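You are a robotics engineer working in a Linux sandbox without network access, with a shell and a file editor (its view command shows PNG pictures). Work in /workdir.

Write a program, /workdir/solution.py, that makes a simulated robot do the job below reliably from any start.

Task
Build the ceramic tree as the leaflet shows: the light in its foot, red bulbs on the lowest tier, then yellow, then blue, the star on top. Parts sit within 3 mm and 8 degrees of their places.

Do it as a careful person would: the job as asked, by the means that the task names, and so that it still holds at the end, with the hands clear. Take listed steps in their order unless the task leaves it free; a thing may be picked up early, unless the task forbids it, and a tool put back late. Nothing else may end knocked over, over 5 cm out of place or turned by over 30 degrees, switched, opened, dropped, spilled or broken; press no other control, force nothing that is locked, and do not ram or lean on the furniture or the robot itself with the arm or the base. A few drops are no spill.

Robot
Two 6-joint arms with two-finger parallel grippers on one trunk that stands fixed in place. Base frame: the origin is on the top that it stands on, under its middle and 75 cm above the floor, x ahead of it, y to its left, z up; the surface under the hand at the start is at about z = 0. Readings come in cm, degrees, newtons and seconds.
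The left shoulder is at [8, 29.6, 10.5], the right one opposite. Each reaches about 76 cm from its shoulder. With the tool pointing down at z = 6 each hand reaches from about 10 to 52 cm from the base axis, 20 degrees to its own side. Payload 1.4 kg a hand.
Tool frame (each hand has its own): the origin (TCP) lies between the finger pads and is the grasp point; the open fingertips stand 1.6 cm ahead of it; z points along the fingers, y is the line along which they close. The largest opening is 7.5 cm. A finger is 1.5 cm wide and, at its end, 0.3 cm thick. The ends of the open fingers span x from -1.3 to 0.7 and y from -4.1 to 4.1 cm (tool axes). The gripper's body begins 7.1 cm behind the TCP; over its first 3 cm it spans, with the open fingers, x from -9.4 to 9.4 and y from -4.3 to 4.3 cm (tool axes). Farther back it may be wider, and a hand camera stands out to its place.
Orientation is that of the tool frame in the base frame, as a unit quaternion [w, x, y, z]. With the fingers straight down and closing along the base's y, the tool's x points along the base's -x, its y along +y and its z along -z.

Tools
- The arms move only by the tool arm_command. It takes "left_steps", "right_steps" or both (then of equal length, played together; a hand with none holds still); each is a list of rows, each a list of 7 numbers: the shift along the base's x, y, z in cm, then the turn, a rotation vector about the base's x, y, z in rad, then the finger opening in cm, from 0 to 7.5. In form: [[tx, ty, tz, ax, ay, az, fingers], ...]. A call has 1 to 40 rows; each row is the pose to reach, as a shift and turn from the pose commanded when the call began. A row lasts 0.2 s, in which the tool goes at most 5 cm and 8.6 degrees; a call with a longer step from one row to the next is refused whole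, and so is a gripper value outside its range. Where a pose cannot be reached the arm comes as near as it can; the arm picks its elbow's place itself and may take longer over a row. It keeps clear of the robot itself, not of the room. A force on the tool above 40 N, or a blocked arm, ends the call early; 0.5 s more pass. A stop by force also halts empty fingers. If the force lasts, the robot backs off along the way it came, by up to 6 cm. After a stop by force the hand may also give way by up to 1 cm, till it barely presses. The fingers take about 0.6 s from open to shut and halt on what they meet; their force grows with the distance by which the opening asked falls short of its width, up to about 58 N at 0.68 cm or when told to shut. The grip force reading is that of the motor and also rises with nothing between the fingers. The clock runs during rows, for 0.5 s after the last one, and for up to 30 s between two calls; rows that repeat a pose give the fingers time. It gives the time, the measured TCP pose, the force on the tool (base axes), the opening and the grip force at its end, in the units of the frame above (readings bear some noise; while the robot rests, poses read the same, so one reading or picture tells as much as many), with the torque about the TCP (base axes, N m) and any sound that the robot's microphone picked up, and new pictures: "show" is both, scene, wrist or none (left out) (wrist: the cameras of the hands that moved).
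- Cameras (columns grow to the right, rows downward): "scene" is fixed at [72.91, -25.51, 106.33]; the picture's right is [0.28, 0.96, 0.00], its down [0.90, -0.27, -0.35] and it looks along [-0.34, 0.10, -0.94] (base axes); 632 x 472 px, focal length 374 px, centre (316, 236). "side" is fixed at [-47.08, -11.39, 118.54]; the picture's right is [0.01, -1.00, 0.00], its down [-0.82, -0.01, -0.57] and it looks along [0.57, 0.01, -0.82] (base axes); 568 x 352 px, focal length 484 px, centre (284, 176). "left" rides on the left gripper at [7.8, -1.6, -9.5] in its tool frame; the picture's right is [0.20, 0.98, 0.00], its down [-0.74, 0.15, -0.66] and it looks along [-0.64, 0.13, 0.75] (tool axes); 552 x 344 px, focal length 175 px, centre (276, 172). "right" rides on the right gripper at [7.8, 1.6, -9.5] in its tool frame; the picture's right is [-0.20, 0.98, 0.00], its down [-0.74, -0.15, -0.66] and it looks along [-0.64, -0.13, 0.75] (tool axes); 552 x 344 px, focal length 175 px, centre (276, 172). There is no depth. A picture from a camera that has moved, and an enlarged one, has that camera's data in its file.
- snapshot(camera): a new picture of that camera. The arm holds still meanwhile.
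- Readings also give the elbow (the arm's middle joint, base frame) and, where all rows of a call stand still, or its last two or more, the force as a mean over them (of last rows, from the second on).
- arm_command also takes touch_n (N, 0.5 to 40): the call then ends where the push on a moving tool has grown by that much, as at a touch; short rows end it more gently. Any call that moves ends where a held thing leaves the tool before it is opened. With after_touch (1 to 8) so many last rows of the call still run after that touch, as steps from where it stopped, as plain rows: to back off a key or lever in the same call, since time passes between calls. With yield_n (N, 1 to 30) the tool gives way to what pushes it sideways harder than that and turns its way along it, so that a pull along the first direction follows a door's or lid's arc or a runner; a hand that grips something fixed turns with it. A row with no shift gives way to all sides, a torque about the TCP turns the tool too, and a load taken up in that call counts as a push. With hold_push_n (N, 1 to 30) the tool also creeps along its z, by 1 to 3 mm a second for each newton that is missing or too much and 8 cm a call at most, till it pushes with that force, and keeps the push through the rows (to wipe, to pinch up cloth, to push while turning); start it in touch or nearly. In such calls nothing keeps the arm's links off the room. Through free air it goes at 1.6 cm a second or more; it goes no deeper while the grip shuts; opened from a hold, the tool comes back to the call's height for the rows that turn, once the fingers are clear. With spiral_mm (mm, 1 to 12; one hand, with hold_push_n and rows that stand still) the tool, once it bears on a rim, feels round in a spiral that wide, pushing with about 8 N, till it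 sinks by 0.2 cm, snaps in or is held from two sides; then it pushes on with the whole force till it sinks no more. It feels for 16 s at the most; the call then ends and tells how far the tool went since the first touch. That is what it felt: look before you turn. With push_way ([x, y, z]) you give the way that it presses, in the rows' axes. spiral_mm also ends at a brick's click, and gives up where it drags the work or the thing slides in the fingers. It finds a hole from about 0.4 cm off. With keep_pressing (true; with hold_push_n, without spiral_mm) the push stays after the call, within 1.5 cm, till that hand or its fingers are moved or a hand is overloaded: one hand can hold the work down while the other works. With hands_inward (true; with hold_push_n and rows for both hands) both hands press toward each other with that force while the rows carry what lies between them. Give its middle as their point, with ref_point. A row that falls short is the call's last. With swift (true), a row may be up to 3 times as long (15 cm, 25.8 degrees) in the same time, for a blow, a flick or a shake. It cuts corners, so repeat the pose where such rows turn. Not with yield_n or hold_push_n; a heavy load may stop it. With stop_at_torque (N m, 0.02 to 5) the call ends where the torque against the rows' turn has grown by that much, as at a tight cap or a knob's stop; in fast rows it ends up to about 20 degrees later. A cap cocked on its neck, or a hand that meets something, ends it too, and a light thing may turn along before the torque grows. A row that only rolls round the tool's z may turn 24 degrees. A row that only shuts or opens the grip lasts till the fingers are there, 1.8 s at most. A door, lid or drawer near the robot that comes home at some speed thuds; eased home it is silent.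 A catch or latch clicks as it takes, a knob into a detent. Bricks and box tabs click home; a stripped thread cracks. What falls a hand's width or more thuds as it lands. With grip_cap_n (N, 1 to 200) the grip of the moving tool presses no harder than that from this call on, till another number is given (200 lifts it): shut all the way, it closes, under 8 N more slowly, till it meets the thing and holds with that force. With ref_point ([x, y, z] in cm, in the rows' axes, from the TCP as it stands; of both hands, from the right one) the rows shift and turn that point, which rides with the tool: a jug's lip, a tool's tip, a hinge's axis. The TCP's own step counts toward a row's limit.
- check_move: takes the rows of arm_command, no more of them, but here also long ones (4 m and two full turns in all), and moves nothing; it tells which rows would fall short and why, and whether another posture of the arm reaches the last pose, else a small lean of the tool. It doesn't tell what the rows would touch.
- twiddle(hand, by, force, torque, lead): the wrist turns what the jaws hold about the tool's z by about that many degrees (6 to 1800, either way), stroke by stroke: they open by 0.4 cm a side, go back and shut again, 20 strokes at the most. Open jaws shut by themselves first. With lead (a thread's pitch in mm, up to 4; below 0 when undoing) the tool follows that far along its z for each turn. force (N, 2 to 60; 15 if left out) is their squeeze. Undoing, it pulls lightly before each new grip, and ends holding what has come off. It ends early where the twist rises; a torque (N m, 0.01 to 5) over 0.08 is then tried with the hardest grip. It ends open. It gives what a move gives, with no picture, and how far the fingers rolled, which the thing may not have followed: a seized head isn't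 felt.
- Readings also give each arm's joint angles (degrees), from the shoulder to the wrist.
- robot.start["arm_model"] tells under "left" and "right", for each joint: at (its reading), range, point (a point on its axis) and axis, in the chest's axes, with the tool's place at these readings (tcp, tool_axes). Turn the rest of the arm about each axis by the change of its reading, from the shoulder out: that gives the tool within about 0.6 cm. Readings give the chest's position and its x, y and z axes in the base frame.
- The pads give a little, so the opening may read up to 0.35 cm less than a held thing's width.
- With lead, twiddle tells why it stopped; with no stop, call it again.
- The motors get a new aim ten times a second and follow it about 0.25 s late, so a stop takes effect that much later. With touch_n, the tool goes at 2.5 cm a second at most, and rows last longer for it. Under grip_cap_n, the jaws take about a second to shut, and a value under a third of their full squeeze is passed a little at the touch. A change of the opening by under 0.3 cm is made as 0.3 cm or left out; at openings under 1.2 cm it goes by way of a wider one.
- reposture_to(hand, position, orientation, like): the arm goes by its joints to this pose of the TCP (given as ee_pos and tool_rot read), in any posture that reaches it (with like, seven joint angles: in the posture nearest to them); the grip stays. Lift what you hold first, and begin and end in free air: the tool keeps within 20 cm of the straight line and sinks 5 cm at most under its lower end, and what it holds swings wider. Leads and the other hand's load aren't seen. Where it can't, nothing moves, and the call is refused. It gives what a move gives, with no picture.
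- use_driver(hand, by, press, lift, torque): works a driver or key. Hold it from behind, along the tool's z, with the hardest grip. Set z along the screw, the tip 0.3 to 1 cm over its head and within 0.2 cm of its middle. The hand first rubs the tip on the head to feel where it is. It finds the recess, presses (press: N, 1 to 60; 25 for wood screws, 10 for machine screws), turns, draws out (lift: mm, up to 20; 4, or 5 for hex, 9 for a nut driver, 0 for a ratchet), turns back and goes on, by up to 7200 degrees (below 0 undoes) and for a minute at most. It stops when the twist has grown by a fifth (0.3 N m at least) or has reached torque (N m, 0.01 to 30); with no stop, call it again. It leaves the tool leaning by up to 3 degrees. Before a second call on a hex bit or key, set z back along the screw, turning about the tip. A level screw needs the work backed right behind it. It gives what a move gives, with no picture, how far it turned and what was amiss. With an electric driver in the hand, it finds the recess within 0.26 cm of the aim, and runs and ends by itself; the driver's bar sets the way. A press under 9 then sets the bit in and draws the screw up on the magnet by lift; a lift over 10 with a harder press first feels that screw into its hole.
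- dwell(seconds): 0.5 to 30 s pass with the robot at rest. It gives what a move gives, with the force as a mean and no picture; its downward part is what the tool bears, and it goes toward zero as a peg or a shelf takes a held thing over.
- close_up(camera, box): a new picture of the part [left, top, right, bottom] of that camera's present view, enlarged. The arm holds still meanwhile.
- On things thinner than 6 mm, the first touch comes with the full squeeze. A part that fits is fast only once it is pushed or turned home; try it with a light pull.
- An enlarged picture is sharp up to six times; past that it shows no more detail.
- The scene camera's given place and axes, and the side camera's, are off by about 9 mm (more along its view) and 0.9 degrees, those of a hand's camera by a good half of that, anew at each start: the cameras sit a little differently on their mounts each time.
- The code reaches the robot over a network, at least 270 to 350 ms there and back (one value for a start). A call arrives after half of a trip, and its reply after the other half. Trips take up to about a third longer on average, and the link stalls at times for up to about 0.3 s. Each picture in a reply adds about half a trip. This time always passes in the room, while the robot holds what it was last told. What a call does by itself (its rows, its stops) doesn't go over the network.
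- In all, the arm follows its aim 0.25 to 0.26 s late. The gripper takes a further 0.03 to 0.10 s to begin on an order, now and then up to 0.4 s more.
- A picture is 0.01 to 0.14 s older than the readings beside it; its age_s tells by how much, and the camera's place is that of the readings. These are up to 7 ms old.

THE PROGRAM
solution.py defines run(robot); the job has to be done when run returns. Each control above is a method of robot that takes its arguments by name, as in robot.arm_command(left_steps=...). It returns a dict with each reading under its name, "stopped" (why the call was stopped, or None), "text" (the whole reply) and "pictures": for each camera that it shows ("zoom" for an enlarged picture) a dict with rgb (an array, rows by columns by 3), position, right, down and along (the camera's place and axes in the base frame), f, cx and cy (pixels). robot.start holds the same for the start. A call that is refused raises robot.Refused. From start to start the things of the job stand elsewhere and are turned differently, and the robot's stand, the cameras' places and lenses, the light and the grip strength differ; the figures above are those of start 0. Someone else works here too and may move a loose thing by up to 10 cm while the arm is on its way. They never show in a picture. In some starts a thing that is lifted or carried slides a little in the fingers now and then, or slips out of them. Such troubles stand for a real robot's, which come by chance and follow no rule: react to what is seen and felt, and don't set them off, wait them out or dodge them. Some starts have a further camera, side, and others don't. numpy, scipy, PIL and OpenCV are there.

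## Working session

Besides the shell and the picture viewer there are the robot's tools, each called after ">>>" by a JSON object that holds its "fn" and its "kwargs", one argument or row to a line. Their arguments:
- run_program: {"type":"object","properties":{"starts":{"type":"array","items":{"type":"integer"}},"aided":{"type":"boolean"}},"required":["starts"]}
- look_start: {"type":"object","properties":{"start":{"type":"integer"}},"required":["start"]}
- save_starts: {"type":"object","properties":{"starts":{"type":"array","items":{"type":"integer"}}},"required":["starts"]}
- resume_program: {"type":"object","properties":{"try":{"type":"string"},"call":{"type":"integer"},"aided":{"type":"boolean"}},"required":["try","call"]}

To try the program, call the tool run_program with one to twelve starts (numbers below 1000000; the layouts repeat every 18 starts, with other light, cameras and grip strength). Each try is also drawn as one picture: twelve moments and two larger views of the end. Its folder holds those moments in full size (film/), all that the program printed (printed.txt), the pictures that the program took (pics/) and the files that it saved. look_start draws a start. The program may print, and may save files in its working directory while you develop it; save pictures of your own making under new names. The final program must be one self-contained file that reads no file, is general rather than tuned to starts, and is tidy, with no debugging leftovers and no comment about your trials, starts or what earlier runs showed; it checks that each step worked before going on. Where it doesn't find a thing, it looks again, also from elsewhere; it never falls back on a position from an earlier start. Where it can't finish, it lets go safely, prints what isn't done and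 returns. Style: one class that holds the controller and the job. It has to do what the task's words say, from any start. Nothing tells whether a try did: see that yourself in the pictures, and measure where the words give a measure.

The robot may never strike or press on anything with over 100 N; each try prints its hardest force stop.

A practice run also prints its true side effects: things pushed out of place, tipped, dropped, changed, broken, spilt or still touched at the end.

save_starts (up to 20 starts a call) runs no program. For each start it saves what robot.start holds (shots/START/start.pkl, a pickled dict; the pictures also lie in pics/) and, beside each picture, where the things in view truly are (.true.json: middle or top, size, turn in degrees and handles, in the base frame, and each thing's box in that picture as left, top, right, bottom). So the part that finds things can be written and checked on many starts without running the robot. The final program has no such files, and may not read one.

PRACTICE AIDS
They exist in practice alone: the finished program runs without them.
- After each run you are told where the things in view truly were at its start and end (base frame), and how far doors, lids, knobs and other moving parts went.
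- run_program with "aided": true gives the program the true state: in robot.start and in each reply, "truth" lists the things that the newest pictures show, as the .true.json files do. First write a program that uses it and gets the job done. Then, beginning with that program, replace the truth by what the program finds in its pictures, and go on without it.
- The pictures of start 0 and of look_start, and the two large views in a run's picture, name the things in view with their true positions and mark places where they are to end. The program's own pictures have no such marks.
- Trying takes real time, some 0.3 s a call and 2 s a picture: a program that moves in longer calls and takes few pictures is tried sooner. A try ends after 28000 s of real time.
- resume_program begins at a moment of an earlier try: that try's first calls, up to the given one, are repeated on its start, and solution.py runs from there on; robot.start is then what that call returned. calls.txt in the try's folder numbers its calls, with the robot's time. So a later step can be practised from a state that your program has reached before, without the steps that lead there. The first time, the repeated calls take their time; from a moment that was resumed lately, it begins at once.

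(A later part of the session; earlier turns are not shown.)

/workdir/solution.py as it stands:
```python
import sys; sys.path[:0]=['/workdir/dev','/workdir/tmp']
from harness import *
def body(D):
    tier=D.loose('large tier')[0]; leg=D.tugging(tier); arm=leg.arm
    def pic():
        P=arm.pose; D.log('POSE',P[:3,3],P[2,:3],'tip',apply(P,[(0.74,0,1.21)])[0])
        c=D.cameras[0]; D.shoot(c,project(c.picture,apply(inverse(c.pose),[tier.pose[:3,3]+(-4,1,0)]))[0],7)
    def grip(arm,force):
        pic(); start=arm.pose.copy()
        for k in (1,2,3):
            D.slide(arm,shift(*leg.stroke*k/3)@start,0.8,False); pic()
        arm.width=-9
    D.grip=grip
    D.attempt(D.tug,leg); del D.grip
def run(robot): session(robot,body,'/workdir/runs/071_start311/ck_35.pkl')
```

```bash
cd /workdir; ls runs | tail -5; wc -l dev/p*.py; cat dev/p7_plan.py
```

```text
071_start311
071_start329
071_start347
071_start365
072_start311
   381 dev/p1_geom.py
   283 dev/p2_things.py
   219 dev/p3_filter.py
   328 dev/p4_vision.py
   191 dev/p5_motion.py
   114 dev/p6_job.py
   170 dev/p7_plan.py
   216 dev/p8_hands.py
   207 dev/p9_job.py
  2109 total

    # ------------------------------------------------------------ planning

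    @staticmethod
    def turns_for(pose, period):
        """The turns about its own axis at which a part at a pose can be gripped."""
        return np.arange(0, 2 * np.pi - DEG, np.pi if abs(pose[2, 2]) < 0.9 else period or TURNS[1])

    def handles(self, thing):
        """Sets of poses, in a part's own frame, as which it can be gripped; each with its opening and extra cost.

        A lying bulb may be taken askew: it swings into line as the fingers close.
        """
        part, pose = thing.model, self.world(thing)
        pivot, lying = shift(z=part.grip + 0.5), thing.kind.endswith('bulb') and pose[2, 2] < 0.5
        return [(turn(2, self.turns_for(pose, part.period)) @ pivot @ turn(0, skew) @ inverse(pivot),
                 min(part.width + GAPE + 2.5 * abs(skew), 7.5), 5 * LEG * abs(skew))
                for skew in (SKEWS if lying else SKEWS[:1])]

    def grips(self, part, poses, opening, focus, rise):
        """The cost of having the hand on a part at some poses, by arm, tilt and pose."""
        tools = grasp(part, poses, TILTS.reshape(-1, *(poses.ndim - 2) * [1]))
        return np.array([self.strain(arm, tools, opening, focus, rise, weight=part.weight) for arm in self.arms])

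    def stations(self, part, host, poses, seat=None):
        """Poses at one place where a part may be put; at each it may be turned in all the ways that look alike."""
        final = seat is not None
        turns = TURNS[::6] if final and part.period else self.turns_for(poses[0], part.period)
        seats = poses[:, None] @ turn(2, turns)
        places = self.world(host) @ seats
        focus = places[0, 0, :3, 3] + Z * (part.depth + 0.3) if host and part.radius < 2.5 else None
        opening = part.width + (part.parting if final else GAPE)
        costs = np.max([self.grips(part, places @ turn(2, key * part.period), opening, focus, part.depth + 3).min(-1)
                        for key in range(part.keys if final else 1)], 0)
        if host:
            costs += self.unsightliness(part, host, poses[0])[..., None]
        return [SimpleNamespace(host=host, seats=seats[k], seat=seat, focus=focus, costs=costs[..., k],
                                onward=0.0 if final else np.inf) for k in range(len(poses))]

    def unsightliness(self, part, host, seat):
        """By arm and tilt, how ill a part can be steered into a seat by sight.

        A peg is ill judged when seen end on, any part when seen level; a way that was tried before counts as bad too.
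        """
        tilts = TILTS / DEG
        costs = np.tile(np.maximum(abs(tilts) - 46, 0), (2, 1))
        if part.pegged:
            costs[:] = 3 * np.exp(-((tilts + 39) / 18) ** 2) + 0.5 * np.maximum(tilts - 43, 0)
        for arm, tilt, place in host.tries:
            if length(place - seat[:3, 3]) < 0.2:
                costs[self.arms.index(arm)] += LEG * np.exp(-((tilts - tilt / DEG) / 25) ** 2)
        return costs

    def seatings(self, arm, station):
        """The cost of each way in which the part can be turned at a station, held as it is."""
        part = arm.held.model
        poses = shift(z=0.4) @ self.world(station.host) @ station.seats @ inverse(arm.held.pose)
        return self.strain(arm, poses, part.width + part.parting, station.focus, part.depth + 1.5, weight=part.weight)

    def room_at(self, spots, radius, moving):
        """The room that a moving thing of some radius would have around it at some spots."""
        obstacles = [(self.world(thing), thing.solids) for thing in self.things if thing is not moving]
        obstacles += [(np.eye(4), STAND)] + [(arm.frames[0], LIMBS[0]) for arm in self.arms]
        return np.min([gaps(spots[:, None], np.zeros(1), *pair, radius + 6) for pair in obstacles], 0) - radius

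    def free_spots(self, radius, moving):
        """Bare places of the table among those where things have stood, with the room around each."""
        spots = GROUND[self.on_table(GROUND, radius + 2)]
        edges = ConvexHull(self.places).equations
        spots = spots[(spots[:, :2] @ edges[:, :2].T + edges[:, 2]).max(1) < 2]
        room = self.room_at(spots, radius, moving)
        return spots[room > 1.5, :2], room[room > 1.5]

    def reaches(self, spots):
        """For each arm how far some spots on the table lie from its base."""
        return np.array([length(spots - arm.base[:2, 3]) for arm in self.arms])

    def unhandiness(self, spots):
        """For each arm how ill some spots suit it to work at: too near, too far or too close to the stand."""
        return ((self.reaches(spots) - 35) / 5.5) ** 2 + (np.maximum(28 - length(spots), 0) / 4) ** 2

    def stops(self, thing):
        """Places where a part may wait to be taken in another way or by the other hand."""
        part, board, stops = thing.model, self.one('board'), []
        if board and part.pegged:
            others = np.array([self.world(other)[:3, 3] for other in self.things if other not in (thing, board)])
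            for hole in shift(*board.model.holes[::2].T, BOARD_TOP - part.depth):
                if length(others - (board.pose @ hole)[:3, 3]).min() > 3:
                    stops += self.stations(part, board, hole[None])
        if len(part.lays):
            spots, room = self.free_spots(max(part.radius, 3.0), thing)
            costs = np.array([(1, 0), (0, 1), (1, 1)]) @ self.unhandiness(spots) - room * (1 + part.radius / 5)
            for k in np.unique(np.argsort(costs)[:, :2]):
                stops += self.stations(part, None, shift(*spots[k]) @ part.lays)
        return stops

    def first_grips(self, thing):
        """The cost of taking a part where it is, by arm and tilt; past failures shuffle the choice."""
        costs = np.min([self.grips(thing.model, self.world(thing) @ frames, opening, self.top_of(thing), 3).min(-1)
                        + extra for frames, opening, extra in self.handles(thing)], 0)
        return costs + thing.failures * (1 + 2 * self.dice.random(costs.shape))

    def legs(self, thing, stations):
        """For each station the cheapest way of bringing a part there."""
        if thing.parent in self.arms:
            ways = [(self.seatings(thing.parent, station).min(), thing.parent, None) for station in stations]
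        else:
            totals = self.first_grips(thing) + [station.costs for station in stations]
            best = [np.unravel_index(total.argmin(), total.shape) for total in totals]
            ways = [(total.min(), self.arms[arm], TILTS[tilt]) for total, (arm, tilt) in zip(totals, best)]
        return [SimpleNamespace(thing=thing, station=station, cost=cost + station.onward, arm=arm, tilt=tilt)
                for station, (cost, arm, tilt) in zip(stations, ways)]

    def plan(self, things, goals):
        """The first leg of the cheapest way from one of some parts to one of some stations, or None.

        A part that has failed to go in as it is held is put down first.
        """
        direct = cheapest(leg for thing in things for leg in self.legs(thing, goals))
        stuck = things[0].parent in self.arms and things[0].failures > 1
        if direct and direct.cost < 2 * LEG and not stuck:
            return direct
        stops = self.stops(things[0])
        for _ in range(3):
            ahead = np.min([station.costs + station.onward for station in goals + stops], 0)
            for stop in stops:
                stop.onward = LEG + (stop.costs + ahead).min()
        relayed = cheapest(leg for thing in things for leg in self.legs(thing, stops)) if stops else None
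        return relayed if relayed and stuck else cheapest((direct, relayed))

    def tugging(self, tier):
        """How a hand can work on the nearest socket of a tier that stands too far for a grip, or None.

        It pinches the socket and pulls; one that lies too far aside is first swept round with shut fingers.
        The hand is rolled as far as it takes to keep its camera off the table.
        """
        reaches = self.reaches(tier.pose[:2, 3])
        if tier.parent or not tier.kind.endswith('tier') or reaches.min() < HANDY_REACH + 2:
            return None
        arm, legs = self.arms[reaches.argmin()], []
        heading = np.arctan2(*(tier.pose - arm.base)[1::-1, 3])
        away, left = turn(2, heading)[:3, :2].T
        socket = min(tier.model.sockets @ tier.pose[:3, :3].T, key=lambda socket: socket @ away)
        opening, point, stroke = 2.4, socket, -max(reaches.min() - HANDY_REACH, 5) * away
        if abs(aside := socket @ left) > 0.45 * length(socket):
            opening, point = 0.0, socket + 1.6 * np.sign(aside) * left + 0.45 * away
            stroke = -1.6 * aside * left - 0.5 * abs(aside) * away
        swings, tilts, rolls = np.mgrid[-30:31:7.5, 31:70:1.5, -45:46:3.75].reshape(3, -1) * DEG
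        holds = attitude(heading + swings, tilts) @ turn(2, rolls) @ shift(-FINGER[0, 1], 0, -FINGER[0, 0])
        holds = shift(z=0.3 + opening / 2 * abs(holds[:, 2, 1]) if opening else 0.6) @ holds
        poses = shift(*tier.pose[:3, 3] + point) @ holds
        cost = self.strain(arm, poses, opening, room=-0.4) + (2 + 20 * opening) * rolls ** 2
        balls = hand_balls(opening, arm.camera.given[:3, 3])
        centres, radii = apply(poses, balls[:, :3]), balls[:, 3]
        cost[((centres[..., 2] - radii)[:, radii > 1] < 0.35).any(1)] = np.inf
        cost -= 20 * gaps(centres + 0.3 * away, radii, tier.pose, tier.solids[:1], 0)
        if not opening:
            cost -= 10 * np.sign(aside) * poses[:, :3, 1] @ away
        for share in np.arange(11) / 10:
            if self.room_at(tier.pose[None, :3, 3] + Z + share * stroke, tier.model.radius, tier) < -0.5:
                break
            moved, left_over = shift(*share * stroke) @ poses, np.isfinite(cost)
            tier.solids = []
            room = self.clearances(arm, solve_joints(arm.base, moved[left_over]), opening)[3:].min(0)
            cost[left_over] = np.maximum(np.where(room > 1.5, cost[left_over], np.inf),
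                                         self.strain(arm, moved[left_over], opening, room=-0.4))
            tier.solids = tier.model.solids
            legs.append(SimpleNamespace(thing=tier, arm=arm, away=away, opening=opening, stroke=share * stroke,
                                        hold=inverse(tier.pose) @ poses[cost.argmin()], cost=cost.min() - 15 * share))
        return cheapest(legs[4:])
```

```bash
cd /workdir; cat dev/p8_hands.py
```

```text
    # ------------------------------------------------------------ picking and placing

    def steer(self, arm, move, goal, look, tolerance):
        """Moves to the pose that goal() gives, if that is near and free, and corrects by sight till it is there."""
        for attempt in range(7):
            room = self.clearances(arm, solve_joints(arm.base, goal()[None]), arm.width).min()
            if room < -0.7 or length(twist_of(inverse(arm.pose) @ goal())[:3]) > 40 * DEG:
                break
            move(arm, goal())
            if not look():
                raise RuntimeError(f'the {arm.name} hand has lost sight of its work')
            miss = goal()[:3, 3] - arm.pose[:3, 3]
            if length(miss[:2]) < tolerance + 0.02 * attempt and abs(miss[2]) < 0.12 + tolerance + 0.04 * attempt:
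                return
        self.relax(arm)
        raise RuntimeError(f'the {arm.name} arm does not come to its aim')

    def handle(self, arm, thing, tilt):
        """The handiest pose in a part's frame at which a hand can grip it with some tilt, and the opening for it."""
        options = []
        for frames, opening, extra in self.handles(thing):
            poses = grasp(thing.model, self.world(thing) @ frames, tilt)
            cost = self.strain(arm, poses, opening, self.top_of(thing), 3) + extra
            cost += 0.3 * Rotation.from_matrix((inverse(arm.pose) @ poses)[:, :3, :3]).magnitude()
            options.append(SimpleNamespace(cost=cost.min(), frame=frames[cost.argmin()], opening=opening))
        if not (best := cheapest(options)):
            raise RuntimeError(f'the {thing.kind} cannot be gripped that way')
        return best.frame, best.opening

    def pick(self, arm, thing, tilt):
        """Takes a part, lifts it and sees how it sits in the fingers."""
        part = thing.model

        def look():
            return self.look(arm, [thing], self.outline_points(thing), 1.2)

        def over(height):
            return self.highest(arm, grasp(part, self.world(thing) @ frame, tilt), height)

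        for attempt in range(3):
            frame, opening = self.handle(arm, thing, tilt)
            if attempt and length(twist_of(inverse(arm.pose) @ over(6)) * (8, 8, 8, 1, 1, 1)) < 2.5:
                break
            self.travel(arm, over(6), opening)
            if not self.look(arm, [thing]) and not look():
                self.lose(thing)
                self.look(arm, [])
                raise RuntimeError(f'the {thing.kind} is not where it was')
        clear = self.top_of(thing)[2] - over(6)[2, 3] + 7.4
        self.steer(arm, self.slide, lambda: over(clear), look, 0.3)
        self.steer(arm, self.alight, lambda: over(0.0), look, 0.13)
        self.grip(arm, part.force)
        if not -0.5 < arm.width - part.width < 0.2 + 0.1 * part.width:
            self.release(arm, opening)
            raise RuntimeError(f'the fingers have missed the {thing.kind}')
        self.nudge(thing, twist_of(frame))
        self.take_over(arm, thing)
        thing.tilt = tilt
        self.lift(arm, 6)
        look()

    def tug(self, leg):
        """Swivels or pulls a far tier by a socket of its rim."""
        arm, tier = leg.arm, leg.thing
        for _ in range(2):
            self.travel(arm, shift(*3 * Z - 4 * leg.away) @ tier.pose @ leg.hold, leg.opening)
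            if not self.look(arm, [tier]):
                self.lose(tier)
                raise RuntimeError(f'the {tier.kind} is not where it was')
            if (fresh := self.tugging(tier)) and fresh.arm is arm and fresh.opening == leg.opening:
                leg = fresh
        self.steer(arm, self.slide, lambda: shift(*0.5 * Z - 2.2 * leg.away) @ tier.pose @ leg.hold,
                   lambda: self.look(arm, [tier], self.outline_points(tier), 1.2) or True, 0.2)
        advances = shift(*np.outer(leg.away, np.linspace(-2.2, 0, 8))) @ shift(z=-0.5 * leg.opening)
        self.follow(arm, solve_joints(arm.base, advances @ tier.pose @ leg.hold), free=False)
        self.attempt(self.grip, arm, 20)
        if arm.width > leg.opening - 1.4:
            self.attempt(self.slide, arm, shift(*0.2 * leg.opening * Z + leg.stroke) @ arm.pose, 0.8, False)
        self.release(arm, leg.opening)
        self.lift(arm, 6)
        self.lose(tier)
        self.look(arm, [])

    def put(self, arm, station):
        """Brings the held part to a station, lets it go and sees that it sits; one let go aslant is sought anew."""
        thing, part, host = arm.held, arm.held.model, station.host
        keyed, error = part.keys > 1 and station.seat is not None, np.zeros(3)
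        if host:
            host.tries.append((arm, thing.tilt, station.seats[0, :3, 3]))
        for attempt in range(8 if keyed else 6 if part.pegged else 5):
            if keyed or not attempt:
                seat = self.approach(arm, station, not attempt)
            height, push = self.lower(arm, host, seat, error)
            allowed = 0.45 - 0.05 * max(push, 0) if part.pegged else 0.2 + 0.1 * part.depth
            if height < (allowed + 0.03 * attempt if host else 1.0):
                break
            self.lift(arm, 1.2)
            self.loosen(thing, slack(part, 2, 0.04))
            error = np.r_[self.dice.normal(size=2) * (0.02 if part.pegged else 0.05) * (attempt // part.keys), 0]
            if keyed:
                self.nudge(thing, part.period * np.eye(6)[2])
            elif part.pegged and height > part.depth - 0.4:
                error[:2] += self.misjudged(arm, height - part.depth + 0.05, attempt)
        else:
            raise RuntimeError(f'the {thing.kind} does not go into its place')
        self.hand_over(thing, host, seat)
        self.release(arm, part.width + part.parting)
        self.lift(arm, part.height - part.grip + 2)
        if 0.5 < seat[2, 2] < 0.9:
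            return self.lose(thing)
        self.confirm(arm, thing, seat)
        thing.seat = station.seat

    def misjudged(self, arm, excess, attempt):
        """A guess at the eye's error, after a peg has met the rim by some excess higher than it was seen.

        The error lies along the line of sight; the guesses go to and fro, the wider the more level that is.
        """
        ray = self.world(arm.held)[:3, 3] - self.world(arm.camera)[:3, 3]
        way, slope = np.split(ray / length(ray[:2]), [2])
        felt = np.clip(-excess * slope / (slope ** 2 + 0.12), -0.35, 0.35)
        return way * (felt + (-1) ** attempt * (0.2 * np.exp(-(slope / 0.35) ** 2) + 0.13 * ((attempt + 1) // 2)))

    def approach(self, arm, station, first):
        """Brings the held part over a station, turned the handiest way; gives its seat there."""
        thing, part, host = arm.held, arm.held.model, station.host
        depth = part.depth if host else 0.0
        cost = self.seatings(arm, station)
        if not np.isfinite(cost.min()):
            raise RuntimeError(f'the {thing.kind} cannot be put down as it is held')
        seat = station.seats[cost.argmin()]
        if host and first and part.radius > 2.5:
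            self.look_past(arm, host, shift(z=depth + 4) @ self.world(host) @ seat @ inverse(thing.pose))
        self.travel(arm, self.highest(arm, self.world(host) @ seat @ inverse(thing.pose), depth + 4))
        if host:
            self.behold(arm, self.work(thing, host), self.work_points(thing, host, seat))
        return seat

    def look_past(self, arm, host, pose):
        """Sees the host from a place beside a pose over it, where the wide part in the hand doesn't hide it."""
        camera, part = arm.camera, arm.held.model
        offsets = np.concatenate([turn(2, TURNS[::2])[:, :3, 0] * (part.radius + room) for room in (2, 5, 9)])
        dips = np.array([0, 20])[:, None] * DEG
        poses = shift(*offsets.T) @ pose @ turn(1, dips)
        marks = apply(inverse(poses @ camera.pose), self.outline_points(host)[::5])
        hand = [(self.relation(camera, body)[0], body.solids) for body in (arm, arm.held)]
        free = cast(np.zeros(3), marks.reshape(-1, 3), hand)[0].reshape(marks.shape[:-1]) > length(marks)
        shown = free & in_frame(camera.picture, project(camera.picture, marks), 15)
        cost = self.strain(arm, poses, part.width, room=1.0, load=arm.held) + 0.3 * length(offsets) + 8 * dips
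        cost -= 20 * shown.mean(-1)
        cost[shown.mean(-1) < 0.35] = np.inf
        if np.isfinite(cost.min()):
            self.travel(arm, poses.reshape(-1, 4, 4)[cost.argmin()])
            self.behold(arm, [host, arm.held], np.vstack([self.outline_points(host), self.outline_points(arm.held)]))

    def behold(self, arm, targets, points):
        """Makes sure of the held part and of its host, which is sought anew if it has gone."""
        if self.look(arm, targets, points, 3) or self.look(arm, targets):
            return
        if len(targets) > 1 and self.look(arm, targets[1:]):
            self.refind(targets[0])
        raise RuntimeError(f'the {arm.name} hand does not see its work')

    @staticmethod
    def work(thing, host):
        """What has to show while a part is steered; a wide one hides its host."""
        return [host, thing] if host and thing.model.radius < 2.5 else [thing]

    def work_points(self, thing, host, seat):
        """What a picture has to hold while a part is steered to a seat."""
        around = apply(self.world(host) @ seat, [(x, y, thing.model.depth) for x in (-3, 3) for y in (-3, 3)])
        return np.vstack([self.outline_points(thing), around])

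    def lower(self, arm, host, seat, error):
        """Steers the held part over a seat, allowing for an error of the eye, and lowers it.

        Gives the height above the seat at which it has come to a stand, and the force that it has met with.
        """
        thing = arm.held
        depth = thing.model.depth if host else 0.0

        def look():
            return self.look(arm, self.work(thing, host), self.work_points(thing, host, seat), 1.2) or host is None

        def height():
            return self.world(thing)[2, 3] - (self.world(host) @ seat)[2, 3]

        def hover():
            return shift(*Z * (depth + 0.45) - error) @ self.world(host) @ seat @ inverse(thing.pose)

        self.steer(arm, self.alight if host else self.slide, hover, look, 0.07 if host else 0.5)
        self.probe(thing, host, seat, 'aligned')
        unloaded = arm.push
        self.slide(arm, shift(z=-height() - (0.2 if host else 0.5)) @ arm.pose, 0.3, free=False)
        if 0.3 < height() < depth - 0.55 and not thing.model.pegged:
            self.slide(arm, shift(z=-height() - 0.5) @ arm.pose, 0.3, free=False)
        self.probe(thing, host, seat, 'down')
        return height(), arm.push - unloaded

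    def confirm(self, arm, thing, seat):
        """Sees that a part just let go of sits where it should, from a better place if that is in doubt."""
        def offset():
            return twist_of(inverse(thing.pose) @ seat)

        def sits():
            return length(offset()[:2]) < 7 * DEG and length(offset()[3:]) < (0.4 if thing.parent else 1.0)

        seen = self.look(arm, [thing], self.outline_points(thing), 2)
        if not (seen and sits()) and not self.inspect(thing) and not seen:
            self.lose(thing)
            raise RuntimeError(f'the {thing.kind} has not stayed in its place')
        self.probe(thing, thing.parent, seat, 'released')
        if not sits():
            raise RuntimeError(f'the {thing.kind} does not sit right')
        play = spread_of(2 if thing.model.pegged else 0.4, 3, 0.04 if thing.parent else 1.0, 0.03)
        self.measure(thing.parent, thing, offset(), play)
```

```bash
cd /workdir; cat dev/p9_job.py dev/p6_job.py
```

```text
    # ------------------------------------------------------------ the job

    def refind(self, thing):
        """Seeks a host that is not where it was; a bare one is forgotten and found like any other part."""
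        root = self.root(thing)
        if not any(guest.seat is not None for guest in self.guests(root)):
            return self.lose(root)
        for double in [other for other in self.things if other.kind == root.kind and other is not root]:
            self.forget(double)
        self.loosen(root, self.resting_spread(root, 4.0, 30))
        for arm in self.arms:
            self.park(arm)
        for view in self.close_ups(thing, 2.5):
            self.locate(view, thing)
        self.inspect(thing)

    def close_ups(self, thing, zoom):
        """Enlarged pictures of a thing from the fixed cameras."""
        for camera in self.cameras:
            if camera.parent is None:
                middle = project(camera.picture, apply(inverse(camera.pose), [self.top_of(thing)]))[0]
                yield self.shoot(camera, middle, zoom)

    def empty_seats(self, kind, host_kind):
        host = self.one(host_kind)
        taken = [guest.seat for guest in self.guests(host) if guest.kind == kind] if host else []
        return [seat for seat in range(len(MODELS[host_kind].seats[kind])) if seat not in taken]

    def undone(self):
        return [step for step in STEPS if self.empty_seats(*step)]

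    def next_leg(self, kind, host):
        """The next leg of a step; a part in the hand comes first, then one that sits ill or lies on its side."""
        things = self.loose(kind)
        things = [thing for thing in things if thing.parent in self.arms] or things
        goals = [goal for seat in self.empty_seats(kind, host.kind)
                 for goal in self.stations(things[0].model, host, host.model.seats[kind][[seat]], seat)]
        pressing = [thing for thing in things if thing.parent is host or self.world(thing)[2, 2] < 0.5]
        leg = self.plan(pressing, goals) if pressing and len(things) > len(pressing) else None
        return leg if leg and leg.cost < 4 * LEG else self.plan(things, goals)

    def advance(self, kind, host_kind):
        """Carries one part one leg of its way toward a seat of this step."""
        host = self.one(host_kind)
        for arm in self.arms:
            if arm.held and arm.held.kind != kind:
                return self.set_aside(arm)
        if host is None or not self.loose(kind):
            self.missed = kind if host else host_kind
            return self.search(self.missed)
        if host_kind == 'foot' and not any(arm.held for arm in self.arms):
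            self.square_up(host)
        leg = self.resiting(host) or self.clearing(kind) or self.next_leg(kind, host)
        if leg is None or leg.cost > 2 * LEG and leg.thing.kind == kind:
            if pull := self.tugging(self.loose(kind)[0]):
                return self.tug(pull)
        leg = leg or self.making_way(kind, host)
        if leg is None:
            self.look_anew(kind)
            raise LookupError(f'no {kind} can be brought to its place')
        leg.thing.failures += 1
        if leg.arm.held is None:
            self.pick(leg.arm, leg.thing, leg.tilt)
        self.put(leg.arm, leg.station)
        leg.thing.failures -= 1

    def bystanders(self, kind, spots):
        """The loose parts of other kinds that lie near some spots, the nearest first; none while a hand is full."""
        if any(arm.held for arm in self.arms):
            return []
        others = [(length(spots - self.world(thing)[:3, 3]).min() - thing.model.radius, thing)
                  for other in set(KIT[1:]) - {kind} for thing in self.loose(other)]
        return [thing for distance, thing in sorted(others, key=lambda pair: pair[0]) if distance < 26]

    def removal(self, thing, spots):
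        """The leg that takes a part well away from some spots, or None."""
        stops, present = self.stops(thing), length(spots - self.world(thing)[:3, 3]).min()
        for stop in stops:
            distance = length(spots - (self.world(stop.host) @ stop.seats[0])[:3, 3]).min()
            stop.onward = max(0.0, 22 - distance) ** 2 / 5 if distance > present + 3 else np.inf
        return cheapest(self.legs(thing, stops)) if stops else None

    def clearing(self, kind):
        """Before a tier goes on, the leg that takes away a loose part which the grown tree would hem in, or None."""
        foot = self.one('foot')
        for other in self.bystanders(kind, foot.pose[None, :3, 3]) if kind.endswith('tier') else ():
            present = self.first_grips(other).min()
            foot.solids = foot.model.solids + GROWN_TREE
            hemmed = self.first_grips(other).min() > present + LEG
            foot.solids = foot.model.solids
            if hemmed and other.failures < 2 and (leg := self.removal(other, foot.pose[None, :3, 3])):
                return leg
        return None

    def making_way(self, kind, host):
        """The leg that takes away a loose part which keeps those of a kind from their seats, or None."""
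        spots = np.array([self.world(thing)[:3, 3] for thing in self.loose(kind) + [host]])
        for other in self.bystanders(kind, spots)[:5]:
            self.things.remove(other)
            blocks = self.next_leg(kind, host) or self.tugging(self.loose(kind)[0])
            self.things.append(other)
            if blocks and (leg := self.removal(other, spots)):
                return leg
        return None

    def look_anew(self, kind):
        """Forgets the loose parts of a kind and looks at their places from close by, in case they were misread."""
        for thing in [thing for thing in self.loose(kind) if thing.parent not in self.arms]:
            point = self.top_of(thing)
            arm = self.visit(point, (20, 26, 34))
            self.lose(thing)
            if arm:
                self.look(arm, [], [point], 3 + 2 * thing.model.radius)

    def resiting(self, foot):
        """The leg that takes a bare foot from an unhandy place to one where the hands get all around the tree."""
        if foot.parent or self.guests(foot) or foot.failures > 1 or any(arm.held for arm in self.arms):
            return None
        present = self.unhandiness(foot.pose[:2, 3]).min()
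        if present < LEG:
            return None
        stops = self.stops(foot)
        for stop in stops:
            unhandiness = self.unhandiness(stop.seats[0, :2, 3]).min()
            stop.onward = unhandiness if unhandiness < present - LEG / 2 else np.inf
        return cheapest(self.legs(foot, stops))

    def recover(self):
        """Gets the hands free after a step that went wrong; a part that keeps failing may have been misread."""
        for arm in self.arms:
            if self.has_lost(arm):
                self.lose(arm.held)
                self.release(arm, 3.0)
            if self.clearances(arm, arm.joints[None], arm.width, arm.held).min() < 2:
                self.lift(arm, 4)
        for thing in [thing for thing in self.things if thing.parent is None and thing.failures > 3]:
            self.lose(thing)

    def audit(self):
        """Looks the finished tree over; a bulb or the star that is gone from it has to be put in again."""
        pegs = [(thing, thing.sightings) for thing in self.things if thing.model.pegged and thing.seat is not None]
        for arm in self.arms:
            self.park(arm)
        for view in self.close_ups(self.one('medium tier'), 4):
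            self.study(view)
        for thing, sightings in pegs:
            if thing.sightings == sightings and self.inspect(thing) is False:
                self.lose(thing)

    def attempt(self, step, *arguments):
        """Runs a step; gives the trouble that has cut it short, or None."""
        try:
            step(*arguments)
        except (RuntimeError, LookupError, ValueError, self.robot.Refused) as trouble:
            print(f'Trouble: {trouble}.')
            return trouble
        return None

    def work_through(self):
        """Does the steps that are left, recovering from mishaps as long as there is some progress."""
        patience = PATIENCE
        while self.undone() and patience > 0:
            seated = sum(thing.seat is not None for thing in self.things)
            trouble = self.attempt(self.advance, *self.undone()[0])
            if trouble:
                self.attempt(self.recover)
            patience -= 8 if isinstance(trouble, LookupError) else 2 if trouble else 1
            if sum(thing.seat is not None for thing in self.things) > seated:
                patience = PATIENCE

    def set_aside(self, arm):
        """Puts what a hand still holds in a free place."""
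        stops = self.stops(arm.held)
        costs = [self.seatings(arm, stop).min() for stop in stops]
        if not np.isfinite(costs).any():
            raise LookupError(f'there is no place for the {arm.held.kind}')
        self.put(arm, stops[np.argmin(costs)])

    def set_down(self, arm):
        """Lowers what a hand still holds straight down till it touches, and lets it go there."""
        drop = self.outline_points(arm.held)[:, 2].min() + 0.3
        self.attempt(lambda: self.follow(arm, self.line(arm, shift(z=-drop) @ arm.pose, 0.5), False, touch_n=8))
        self.lose(arm.held)
        self.release(arm, arm.width + GAPE)
        self.lift(arm, 5)

    def build(self):
        """The whole job; it ends with the hands empty and clear, and tells what is left undone."""
        self.attempt(self.explore)
        self.work_through()
        if not self.undone():
            self.attempt(self.audit)
            self.work_through()
        for arm in self.arms:
            for way in (self.set_aside, self.set_down):
                if arm.held:
                    self.attempt(way, arm)
            self.attempt(self.park, arm)
        for kind, host_kind in self.undone():
            print(f'Not done: {len(self.empty_seats(kind, host_kind))} x {kind} on the {host_kind}.')
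        if not self.undone():
            print('The tree is built.')


def run(robot):
    TreeBuilder(robot).build()

    # ------------------------------------------------------------ exploring

    def explore(self):
        """Finds the leaflet and the parts, and learns the errors of both arms."""
        for camera in self.cameras:
            if camera.parent is None and self.one('leaflet') is None:
                self.find_leaflet(SimpleNamespace(camera=camera, picture=camera.picture, planes={}))
        for arm, swing in itertools.product(self.arms[::-1], (0, 35, -35)):
            if self.one('leaflet') is None:
                self.route(arm, np.array([swing, -20, 90, 65, 0, 0]) * DEG)
                self.find_leaflet(self.shoot(arm.camera))
        for arm in self.arms:
            self.choose_rest(arm)
            self.park(arm)
        for view in self.survey():
            self.study(view)
        for arm in self.arms:
            self.attempt(self.calibrate, arm)
        self.search(*KIT)

    def calibrate(self, arm):
        """Looks at the big things near an arm from several sides, and at its own fingers."""
        marks = [thing for thing in self.things if thing.model.colour in ('green', 'white')]
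        marks.sort(key=lambda thing: abs(length(thing.pose[:3, 3] - arm.base[:3, 3]) - 35) - 4 * thing.model.radius)
        headings = []
        for mark, opening in zip(marks[:2] * 3, (7.5, 4.5, 2.0)):
            if self.visit(self.top_of(mark), (24, 32, 42), headings, [arm], opening):
                self.locate(self.shoot(arm.camera, np.array(arm.camera.picture['rgb'].shape[1::-1]) / 2, 3.0), arm)
                self.look(arm, [])

    def top_of(self, thing):
        """A point just above a thing."""
        corners = self.outline_points(thing)
        return np.r_[(corners.min(0) + corners.max(0))[:2] / 2, corners[:, 2].max() + 0.2]

    def outline_points(self, thing):
        return apply(self.world(thing), thing.model.corners)

    def visit(self, point, distances, headings=None, arms=None, opening=None):
        """Brings the camera with the best view to a point, from a heading not yet in the list; gives its arm."""
        headings, options = [] if headings is None else headings, []
        for arm in arms or [arm for arm in self.arms if arm.held is None]:
            poses, cost = self.viewpoints(arm, point, distances)
            cost += sum(2 + 2 * np.cos(yaw_of(poses) - heading) for heading in headings)
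            options.append((cost.min(), arm, poses[cost.argmin()]))
        cost, arm, pose = min(options, key=lambda option: option[0])
        if not np.isfinite(cost):
            return None
        headings.append(yaw_of(pose))
        self.travel(arm, pose, opening)
        return arm

    def inspect(self, thing):
        """Looks closely at a thing, from another side too if need be.

        True where it is there, False where it plainly isn't, None where its place stays hidden.
        """
        headings, verdict = [], None
        for _ in range(2):
            arm = self.visit(self.top_of(thing), (20, 26, 34), headings)
            if arm and self.look(arm, [thing], self.outline_points(thing), 3):
                return True
            if arm and self.in_sight(SimpleNamespace(camera=arm.camera, picture=arm.camera.picture),
                                     self.outline_points(thing), 0, [thing]).mean() > 0.5:
                verdict = False
        return verdict

    def square_up(self, foot):
        """Looks down on the foot, from one side after another, till it is known how it is turned."""
        headings = []
        while self.relation(None, foot)[2][2, 2] > (4 * DEG) ** 2 and len(headings) < 4:
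            arm = self.visit(self.top_of(foot), (20, 26, 34), headings)
            if arm is None:
                return
            if not self.look(arm, [foot]):
                self.refind(foot)
                raise RuntimeError('the foot is not where it was')
            self.look(arm, [foot], self.outline_points(foot), 0)

    def loose(self, kind):
        return [thing for thing in self.things if thing.kind == kind and thing.seat is None]

    def views(self):
        """Ever more laborious pictures: from where the hands are, from the fixed cameras, then from all around."""
        for arm in self.arms:
            if abs(arm.joints - arm.rest).max() > 10 * DEG:
                yield self.shoot(arm.camera)
                self.park(arm)
        spots = GROUND[self.on_table(GROUND, 2)]
        worth = np.exp(-length(spots[:, None, :2] - np.array(self.places)).min(1) / 8)
        worth *= 1 + 4 * np.exp(-length(spots[:, :2] - self.last_loss) / 12)
        seen = np.zeros(len(spots), bool)
        for view in self.survey():
            seen |= self.in_sight(view, spots, 3)
            yield view
        worth[seen] *= 0.25
        for _ in range(16):
            target = spots[(worth * ((length(spots[:, None] - spots) < 14) @ worth)).argmax()]
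            worth[length(spots - target) < 7] *= 0.1
            arm = self.visit(target, (26, 34, 44))
            if arm:
                view = self.shoot(arm.camera)
                worth[self.in_sight(view, spots, 3) & (length(spots - arm.pose[:3, 3]) < 28)] *= 0.1
                yield view

    def search(self, *kinds):
        """Looks the table over until loose parts of these kinds show, as many of each as are named."""
        views = self.views()
        while missing := [kind for kind in kinds if len(self.loose(kind)) < kinds.count(kind)]:
            view = next(views, None)
            if view is None:
                raise LookupError(f'no {missing[0]} is to be seen')
            self.study(view)
```

```bash
cd /workdir; cat dev/p5_motion.py; cat tmp/tugs.sh; cat runs/071_start293/solution.py | tail -50
```

```text
    # ------------------------------------------------------------ moving

    def send(self, arm, rows, **options):
        """Plays rows of commanded joint angles."""
        rows = np.vstack([spaced(arm.mount, np.array([arm.command, rows[0]]), 1.2, 6.5 * DEG)[1:-1], rows])
        for chunk in np.array_split(rows, 1 + (len(rows) - 1) // 24):
            start, poses = tool_pose(arm.mount, arm.command), tool_pose(arm.mount, chunk)
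            turns = Rotation.from_matrix(poses[:, :3, :3] @ start[:3, :3].T).as_rotvec()
            steps = np.c_[poses[:, :3, 3] - start[:3, 3], turns, np.full(len(chunk), arm.opening)]
            reply = self.robot.arm_command(**{arm.name + '_steps': steps.tolist()}, **options)
            self.read(arm, reply)
            short = 'out of reach' in reply['text'] and length(arm.told[:3, 3] - poses[-1, :3, 3]) > 0.7
            arm.command = chunk[-1]
            if short or reply['stopped']:
                arm.command, arm.sag, arm.lead = arm.reading, np.zeros(6), 0.0
            if short:
                arm.barred.append(rows[-1])
                raise RuntimeError(f'the {arm.name} arm falls short')
            if reply['stopped']:
                raise RuntimeError(f"the {arm.name} arm was stopped: {reply['stopped']}")
            if self.has_lost(arm):
                raise RuntimeError(f'the {arm.held.kind} has slipped out')

    @staticmethod
    def has_lost(arm):
        return arm.held is not None and arm.width < 0.5 * arm.held.model.width

    @staticmethod
    def burden(arm):
        return arm.held.model.weight if arm.held else 0.0

    def follow(self, arm, path, free=True, **options):
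        """Drives an arm through rows of true joint angles, leading each joint for its friction and the load.

        What a move through free air falls short by is allowed for in the moves that follow.
        """
        aims = path + arm.reading - arm.joints
        busy = np.ptp(aims, axis=0) > 0.05 * DEG
        ways = np.sign(np.diff(aims, axis=0))
        rows = np.where(busy, aims + JOINT_LAG * np.vstack([ways[0], ways]), arm.command - arm.lead)
        leads = give(arm.base, path, self.burden(arm))
        arm.lead = leads[-1]
        self.send(arm, rows + leads, **options)
        miss = (arm.reading - aims[-1]) * busy * free
        allowance = miss * (0.9 - 0.4 / (1 + (miss / (0.2 * DEG)) ** 2))
        before, after = tool_pose(arm.mount, np.array([arm.command, arm.command + allowance]))
        arm.command = arm.command + allowance
        arm.sag = arm.sag + np.r_[twist_of(inverse(before) @ after)[:3], after[:3, 3] - before[:3, 3]]

    def line(self, arm, goal, step):
        """Rows of true joint angles that take the tool straight to a pose."""
        twist = twist_of(inverse(arm.pose) @ goal)
        path = solve_joints(arm.base, np.array([arm.pose @ motion(twist * share) for share in np.arange(7) / 6]))
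        if joint_margin(path[-1] - arm.errors[:6]) < -0.5 * DEG:
            raise RuntimeError(f"a pose is out of the {arm.name} arm's reach")
        return spaced(arm.base, path, step, 6.5 * DEG)

    def slide(self, arm, goal, step=1.2, free=True):
        self.follow(arm, self.line(arm, goal, step), free)

    def alight(self, arm, goal):
        """Comes down on a pose with every joint on the move, so that friction acts alike each time."""
        end, above = solve_joints(arm.base, np.array([goal, shift(z=0.8) @ goal]))
        back = np.where(above - end > 1e-6, 1, -1) * np.clip(abs(above - end), 1.3 * JOINT_LAG, 4 * DEG)
        lead_in = self.line(arm, tool_pose(arm.base, end + 0.95 * back), 1.2)
        self.follow(arm, np.vstack([lead_in, end + np.outer((1, 0.66, 0.33, 0), back)]))

    def highest(self, arm, pose, height):
        """A pose raised by up to that height, as far as the arm can follow."""
        poses = shift(z=np.linspace(0, height, 13)) @ pose
        reached = joint_margin(solve_joints(arm.base, poses) - arm.errors[:6]) > DEG
        return poses[np.cumprod(reached[1:]).sum()]

    def lift(self, arm, height):
        self.slide(arm, self.highest(arm, arm.pose, height))

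    def grip(self, arm, force):
        arm.opening, arm.sag = 0.0, np.zeros(6)
        self.send(arm, arm.command[None], grip_cap_n=force)

    @staticmethod
    def relax(arm):
        """Stops allowing for what the moves have fallen short by, once the cause of that is gone."""
        told = shift(*-arm.sag[3:]) @ tool_pose(arm.mount, arm.command) @ motion(-arm.sag * (1, 1, 1, 0, 0, 0))
        arm.command, arm.sag = solve_joints(arm.mount, told), np.zeros(6)

    def release(self, arm, opening):
        """Opens the fingers and takes the strain off the joints, so that the hand stays where it is."""
        if arm.held:
            self.relax(arm)
        arm.opening, arm.held, arm.lead = min(opening, 7.5), None, 0.0
        self.send(arm, arm.reading[None])

    def clearances(self, arm, joints, opening, load=None):
        """For each row of joint angles the gap to the table, to the robot and to each thing, up to 4 cm."""
        frames = links(arm.base, joints)
        balls = hand_balls(opening, arm.camera.given[:3, 3])
        if load:
            filling = part_balls(load.model)
            balls = np.vstack([balls, np.c_[apply(load.pose, filling[:, :3]), filling[:, 3]]])
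        hand, limbs = apply(frames[:, 6], balls[:, :3]), limb_balls(frames)
        centres, radii = np.concatenate([hand, limbs], 1), np.r_[balls[:, 3], np.full(limbs.shape[1], 5.5)]
        other = self.arms[arm is self.arms[0]]
        parked = links(other.base, other.rest)
        obstacles = [(self.world(thing), thing.solids) for thing in self.things if thing is not arm.held]
        obstacles += [(np.eye(4), KEEP_OUT), (parked[0], PLINTH), *zip(parked, LIMBS), (parked[6], other.solids)]
        return np.array([(centres[..., 2] - radii).min(1)]
                        + [gaps(hand, balls[:, 3] + 2.2 - 1.4 * k, frames[:, k], LIMBS[k], 4) for k in (0, 1)]
                        + [gaps(centres, radii, pose, solids, 4) for pose, solids in obstacles])

    def strain(self, arm, poses, opening, focus=None, rise=0.0, room=0.0, weight=0.0, load=None):
        """What tool poses cost: much near joint limits and things or with the focus hidden, endless if impossible."""
        joints = solve_joints(arm.base, np.stack([poses, shift(z=rise) @ poses]))
        readings = joints - arm.errors[:6]
        leeway = np.minimum(readings - JOINT_RANGE[0], JOINT_RANGE[1] - readings).min(0)
        lenses = apply(poses, [arm.camera.pose[:3, 3]])[..., 0, :]
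        possible = (leeway.min(-1) > 1.5 * DEG) & (lenses[..., 2] > 1)
        bent = abs(give(arm.base, joints[0], weight)).max(-1) / MOST_GIVE
        possible &= bent < 0.9
        for barred in arm.barred:
            possible &= (abs(readings - barred).max(-1) > 12 * DEG).all(0)
        cost = np.full(possible.shape, np.inf)
        if possible.any():
            gap = np.minimum(self.clearances(arm, joints[0][possible], opening, load) - room, 3)
            cost[possible] = ((8 * DEG / leeway[possible]).sum(1) + 1.5 * (1 - poses[possible][:, 2, 2] ** 2)
                              + 4 * bent[possible] ** 2
                              + np.where(gap > 0.03, 0.6 / (abs(gap) + 0.1) - 0.6 / 3.1, np.inf).sum(0))
            if focus is not None:
                scene = [(self.world(thing), thing.solids) for thing in self.things if thing is not arm.held]
                for point in focus + 0.7 * turn(2, TURNS[::8])[:, :3, 0]:
                    rays = lenses[possible] - point
                    cost[possible] += 3 * (cast(point, rays, scene + [(np.eye(4), STAND)])[0] < length(rays))
        return cost

    def travel(self, arm, goal, opening=None):
        """Takes the tool to a pose by the shortest free route, with the other arm parked."""
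        self.park(self.arms[arm is self.arms[0]])
        self.route(arm, solve_joints(arm.base, goal), opening)

    def route(self, arm, goal, opening=None):
        """Drives an arm to some joint angles by the shortest free path; where none is roomy, a tighter one will do."""
        opening = arm.opening if opening is None else opening
        width = arm.width if arm.held else max(opening, arm.width)
        ends = np.array([arm.joints, goal])
        at_ends = self.clearances(arm, ends, width, arm.held)
        ample = np.r_[7.0, 1.0, 1.0, np.full(len(at_ends) - 3, min(3.5, 2.0 + self.doubt(None, arm)))][:, None]
        for share, detours in ((1.0, 0), (0.6, 4), (0.3, 8)):
            for path in self.paths(arm, ends, detours):
                joints = spaced(arm.base, path, 1.5, 7 * DEG)
                gained = 0.25 * share * np.arange(len(joints))
                needed = np.minimum(share * ample, np.minimum(at_ends[:, :1] + gained, at_ends[:, 1:] + gained[::-1]))
                bearable = abs(give(arm.base, joints, self.burden(arm))).max() < MOST_GIVE * (1.25 - 0.25 * share)
                if bearable and (self.clearances(arm, joints, width, arm.held) > needed - 0.4).all():
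                    arm.opening = opening
                    if arm.held:
                        self.loosen(arm.held, slack(arm.held.model, 0.7, 0.02))
                    return self.follow(arm, spaced(arm.base, path, 2.6 if arm.held else 3.6, 6.5 * DEG))
        raise RuntimeError(f'the {arm.name} arm has no free route')

    def paths(self, arm, ends, detours):
        """Paths between two postures by way of raised ones and of so many chance ones, the shortest first."""
        lifts = np.array([(0, 0, 0, 0, 0, 0), (0, -7, 0, 0, 0, 0), (0, -15, -3, 0, 0, 0), (0, -30, -5, 0, 0, 0),
                          (0, -5, -6, 11, 0, 0), (0, -10, -12, 22, 0, 0)])
        lifts = np.vstack([lifts, lifts[2] + self.dice.normal(size=(detours, 6)) * (12, 8, 12, 12, 12, 20)]) * DEG
        folded = np.array([0, -20, 95, 60, 0, 0]) * DEG
        limits = JOINT_RANGE + arm.errors[:6] + [[DEG], [-DEG]]
        vias = [np.clip([*(end + lifts), folded + end * (1, 0, 0, 0, 0, 1)], *limits) for end in ends]
        paths = [np.array([ends[0], first, second, ends[1]]) for first in vias[0] for second in vias[1]]
        return sorted(paths, key=lambda path: length(np.diff(path, axis=0) * (3, 3, 2, 1, 1, 1)).sum())

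    def park(self, arm):
        """Raises a hand out of the other's way."""
        if abs(arm.joints - arm.rest).max() > 10 * DEG:
            self.route(arm, arm.rest)

    def choose_rest(self, arm):
        swings = np.arange(-40, 41, 10) * DEG
        postures = np.outer(swings, np.eye(6)[0]) + np.array([0, -25, 75, 65, 0, 0]) * DEG
        room = np.minimum(self.clearances(arm, postures, 7.5)[3:].min(0), 3.9)
        arm.rest = postures[(room + 0.5 * swings * np.sign(arm.base[1, 3])).argmax()]

    def viewpoints(self, arm, target, distances):
        """Tool poses from which the hand's camera has a point in the free half of its view, with their costs."""
        camera = arm.camera
        ray = camera.pose[:3, :3] @ unproject(camera.picture, (camera.picture['cx'], 0.55 * camera.picture['cy']))
        ahead = camera.pose[:3, 3] + np.outer(distances, ray / length(ray))
        attitudes = attitude(TURNS[:, None], np.arange(0, 51, 12.5) * DEG).reshape(-1, 1, 4, 4)
        poses = (shift(*target) @ attitudes @ shift(*-ahead.T)).reshape(-1, 4, 4)
        cost = self.strain(arm, poses, 7.5, target, room=2.5) + 0.08 * np.tile(distances, len(attitudes))
        return poses, np.where(poses[:, 2, 3] > 10, cost, np.inf)
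r=$1; shift
for s in "$@"; do echo == $s; grep -E "AT |MISHAP|  tug |grip ->|PLAN tug" runs/${r}_start$s/dbg.txt | awk '/AT [lm]/{f=1} f' | sed -E 's/^ *([0-9]+) +[0-9]+ +/\1 /; s/ +/ /g; s/PLAN tug .* tier \[[^]]*\]/PLAN/; s/ tier//; s/ F \[.*//; s/tug \[[^]]*\]//' | cut -c1-90 | paste -sd'|' | sed 's/|\([0-9]* AT\)/\n\1/g' | sed -E 's/\|[0-9]+ /|/g' | cut -c1-230; done
import sys; sys.path.insert(0,'/workdir/dev')
from harness import *
def body(D):
    D.attempt(D.explore)
    for k in range(6):
        if D.undone()[0][0]!='light' or (D.one('foot') and not D.resiting(D.one('foot'))): break
        if D.attempt(D.advance,*D.undone()[0]): D.attempt(D.recover)
    for kind in ('medium tier','large tier'):
        for k in range(7):
            D.checkpoint()
            if not D.loose(kind): D.attempt(D.search,kind)
            if not D.loose(kind): continue
            t=D.loose(kind)[0]; r=D.reaches(t.pose[:2,3]).min()
            pull=D.tugging(t) if r>69 else None
            D.log('AT',kind,t.pose[:3,3],'reach %.1f'%r,'yaw %.0f'%(yaw_of(t.pose)/DEG%90),bool(pull))
            if not pull: break
            if D.attempt(D.tug,pull): D.attempt(D.recover)
def run(robot): session(robot,body)
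```

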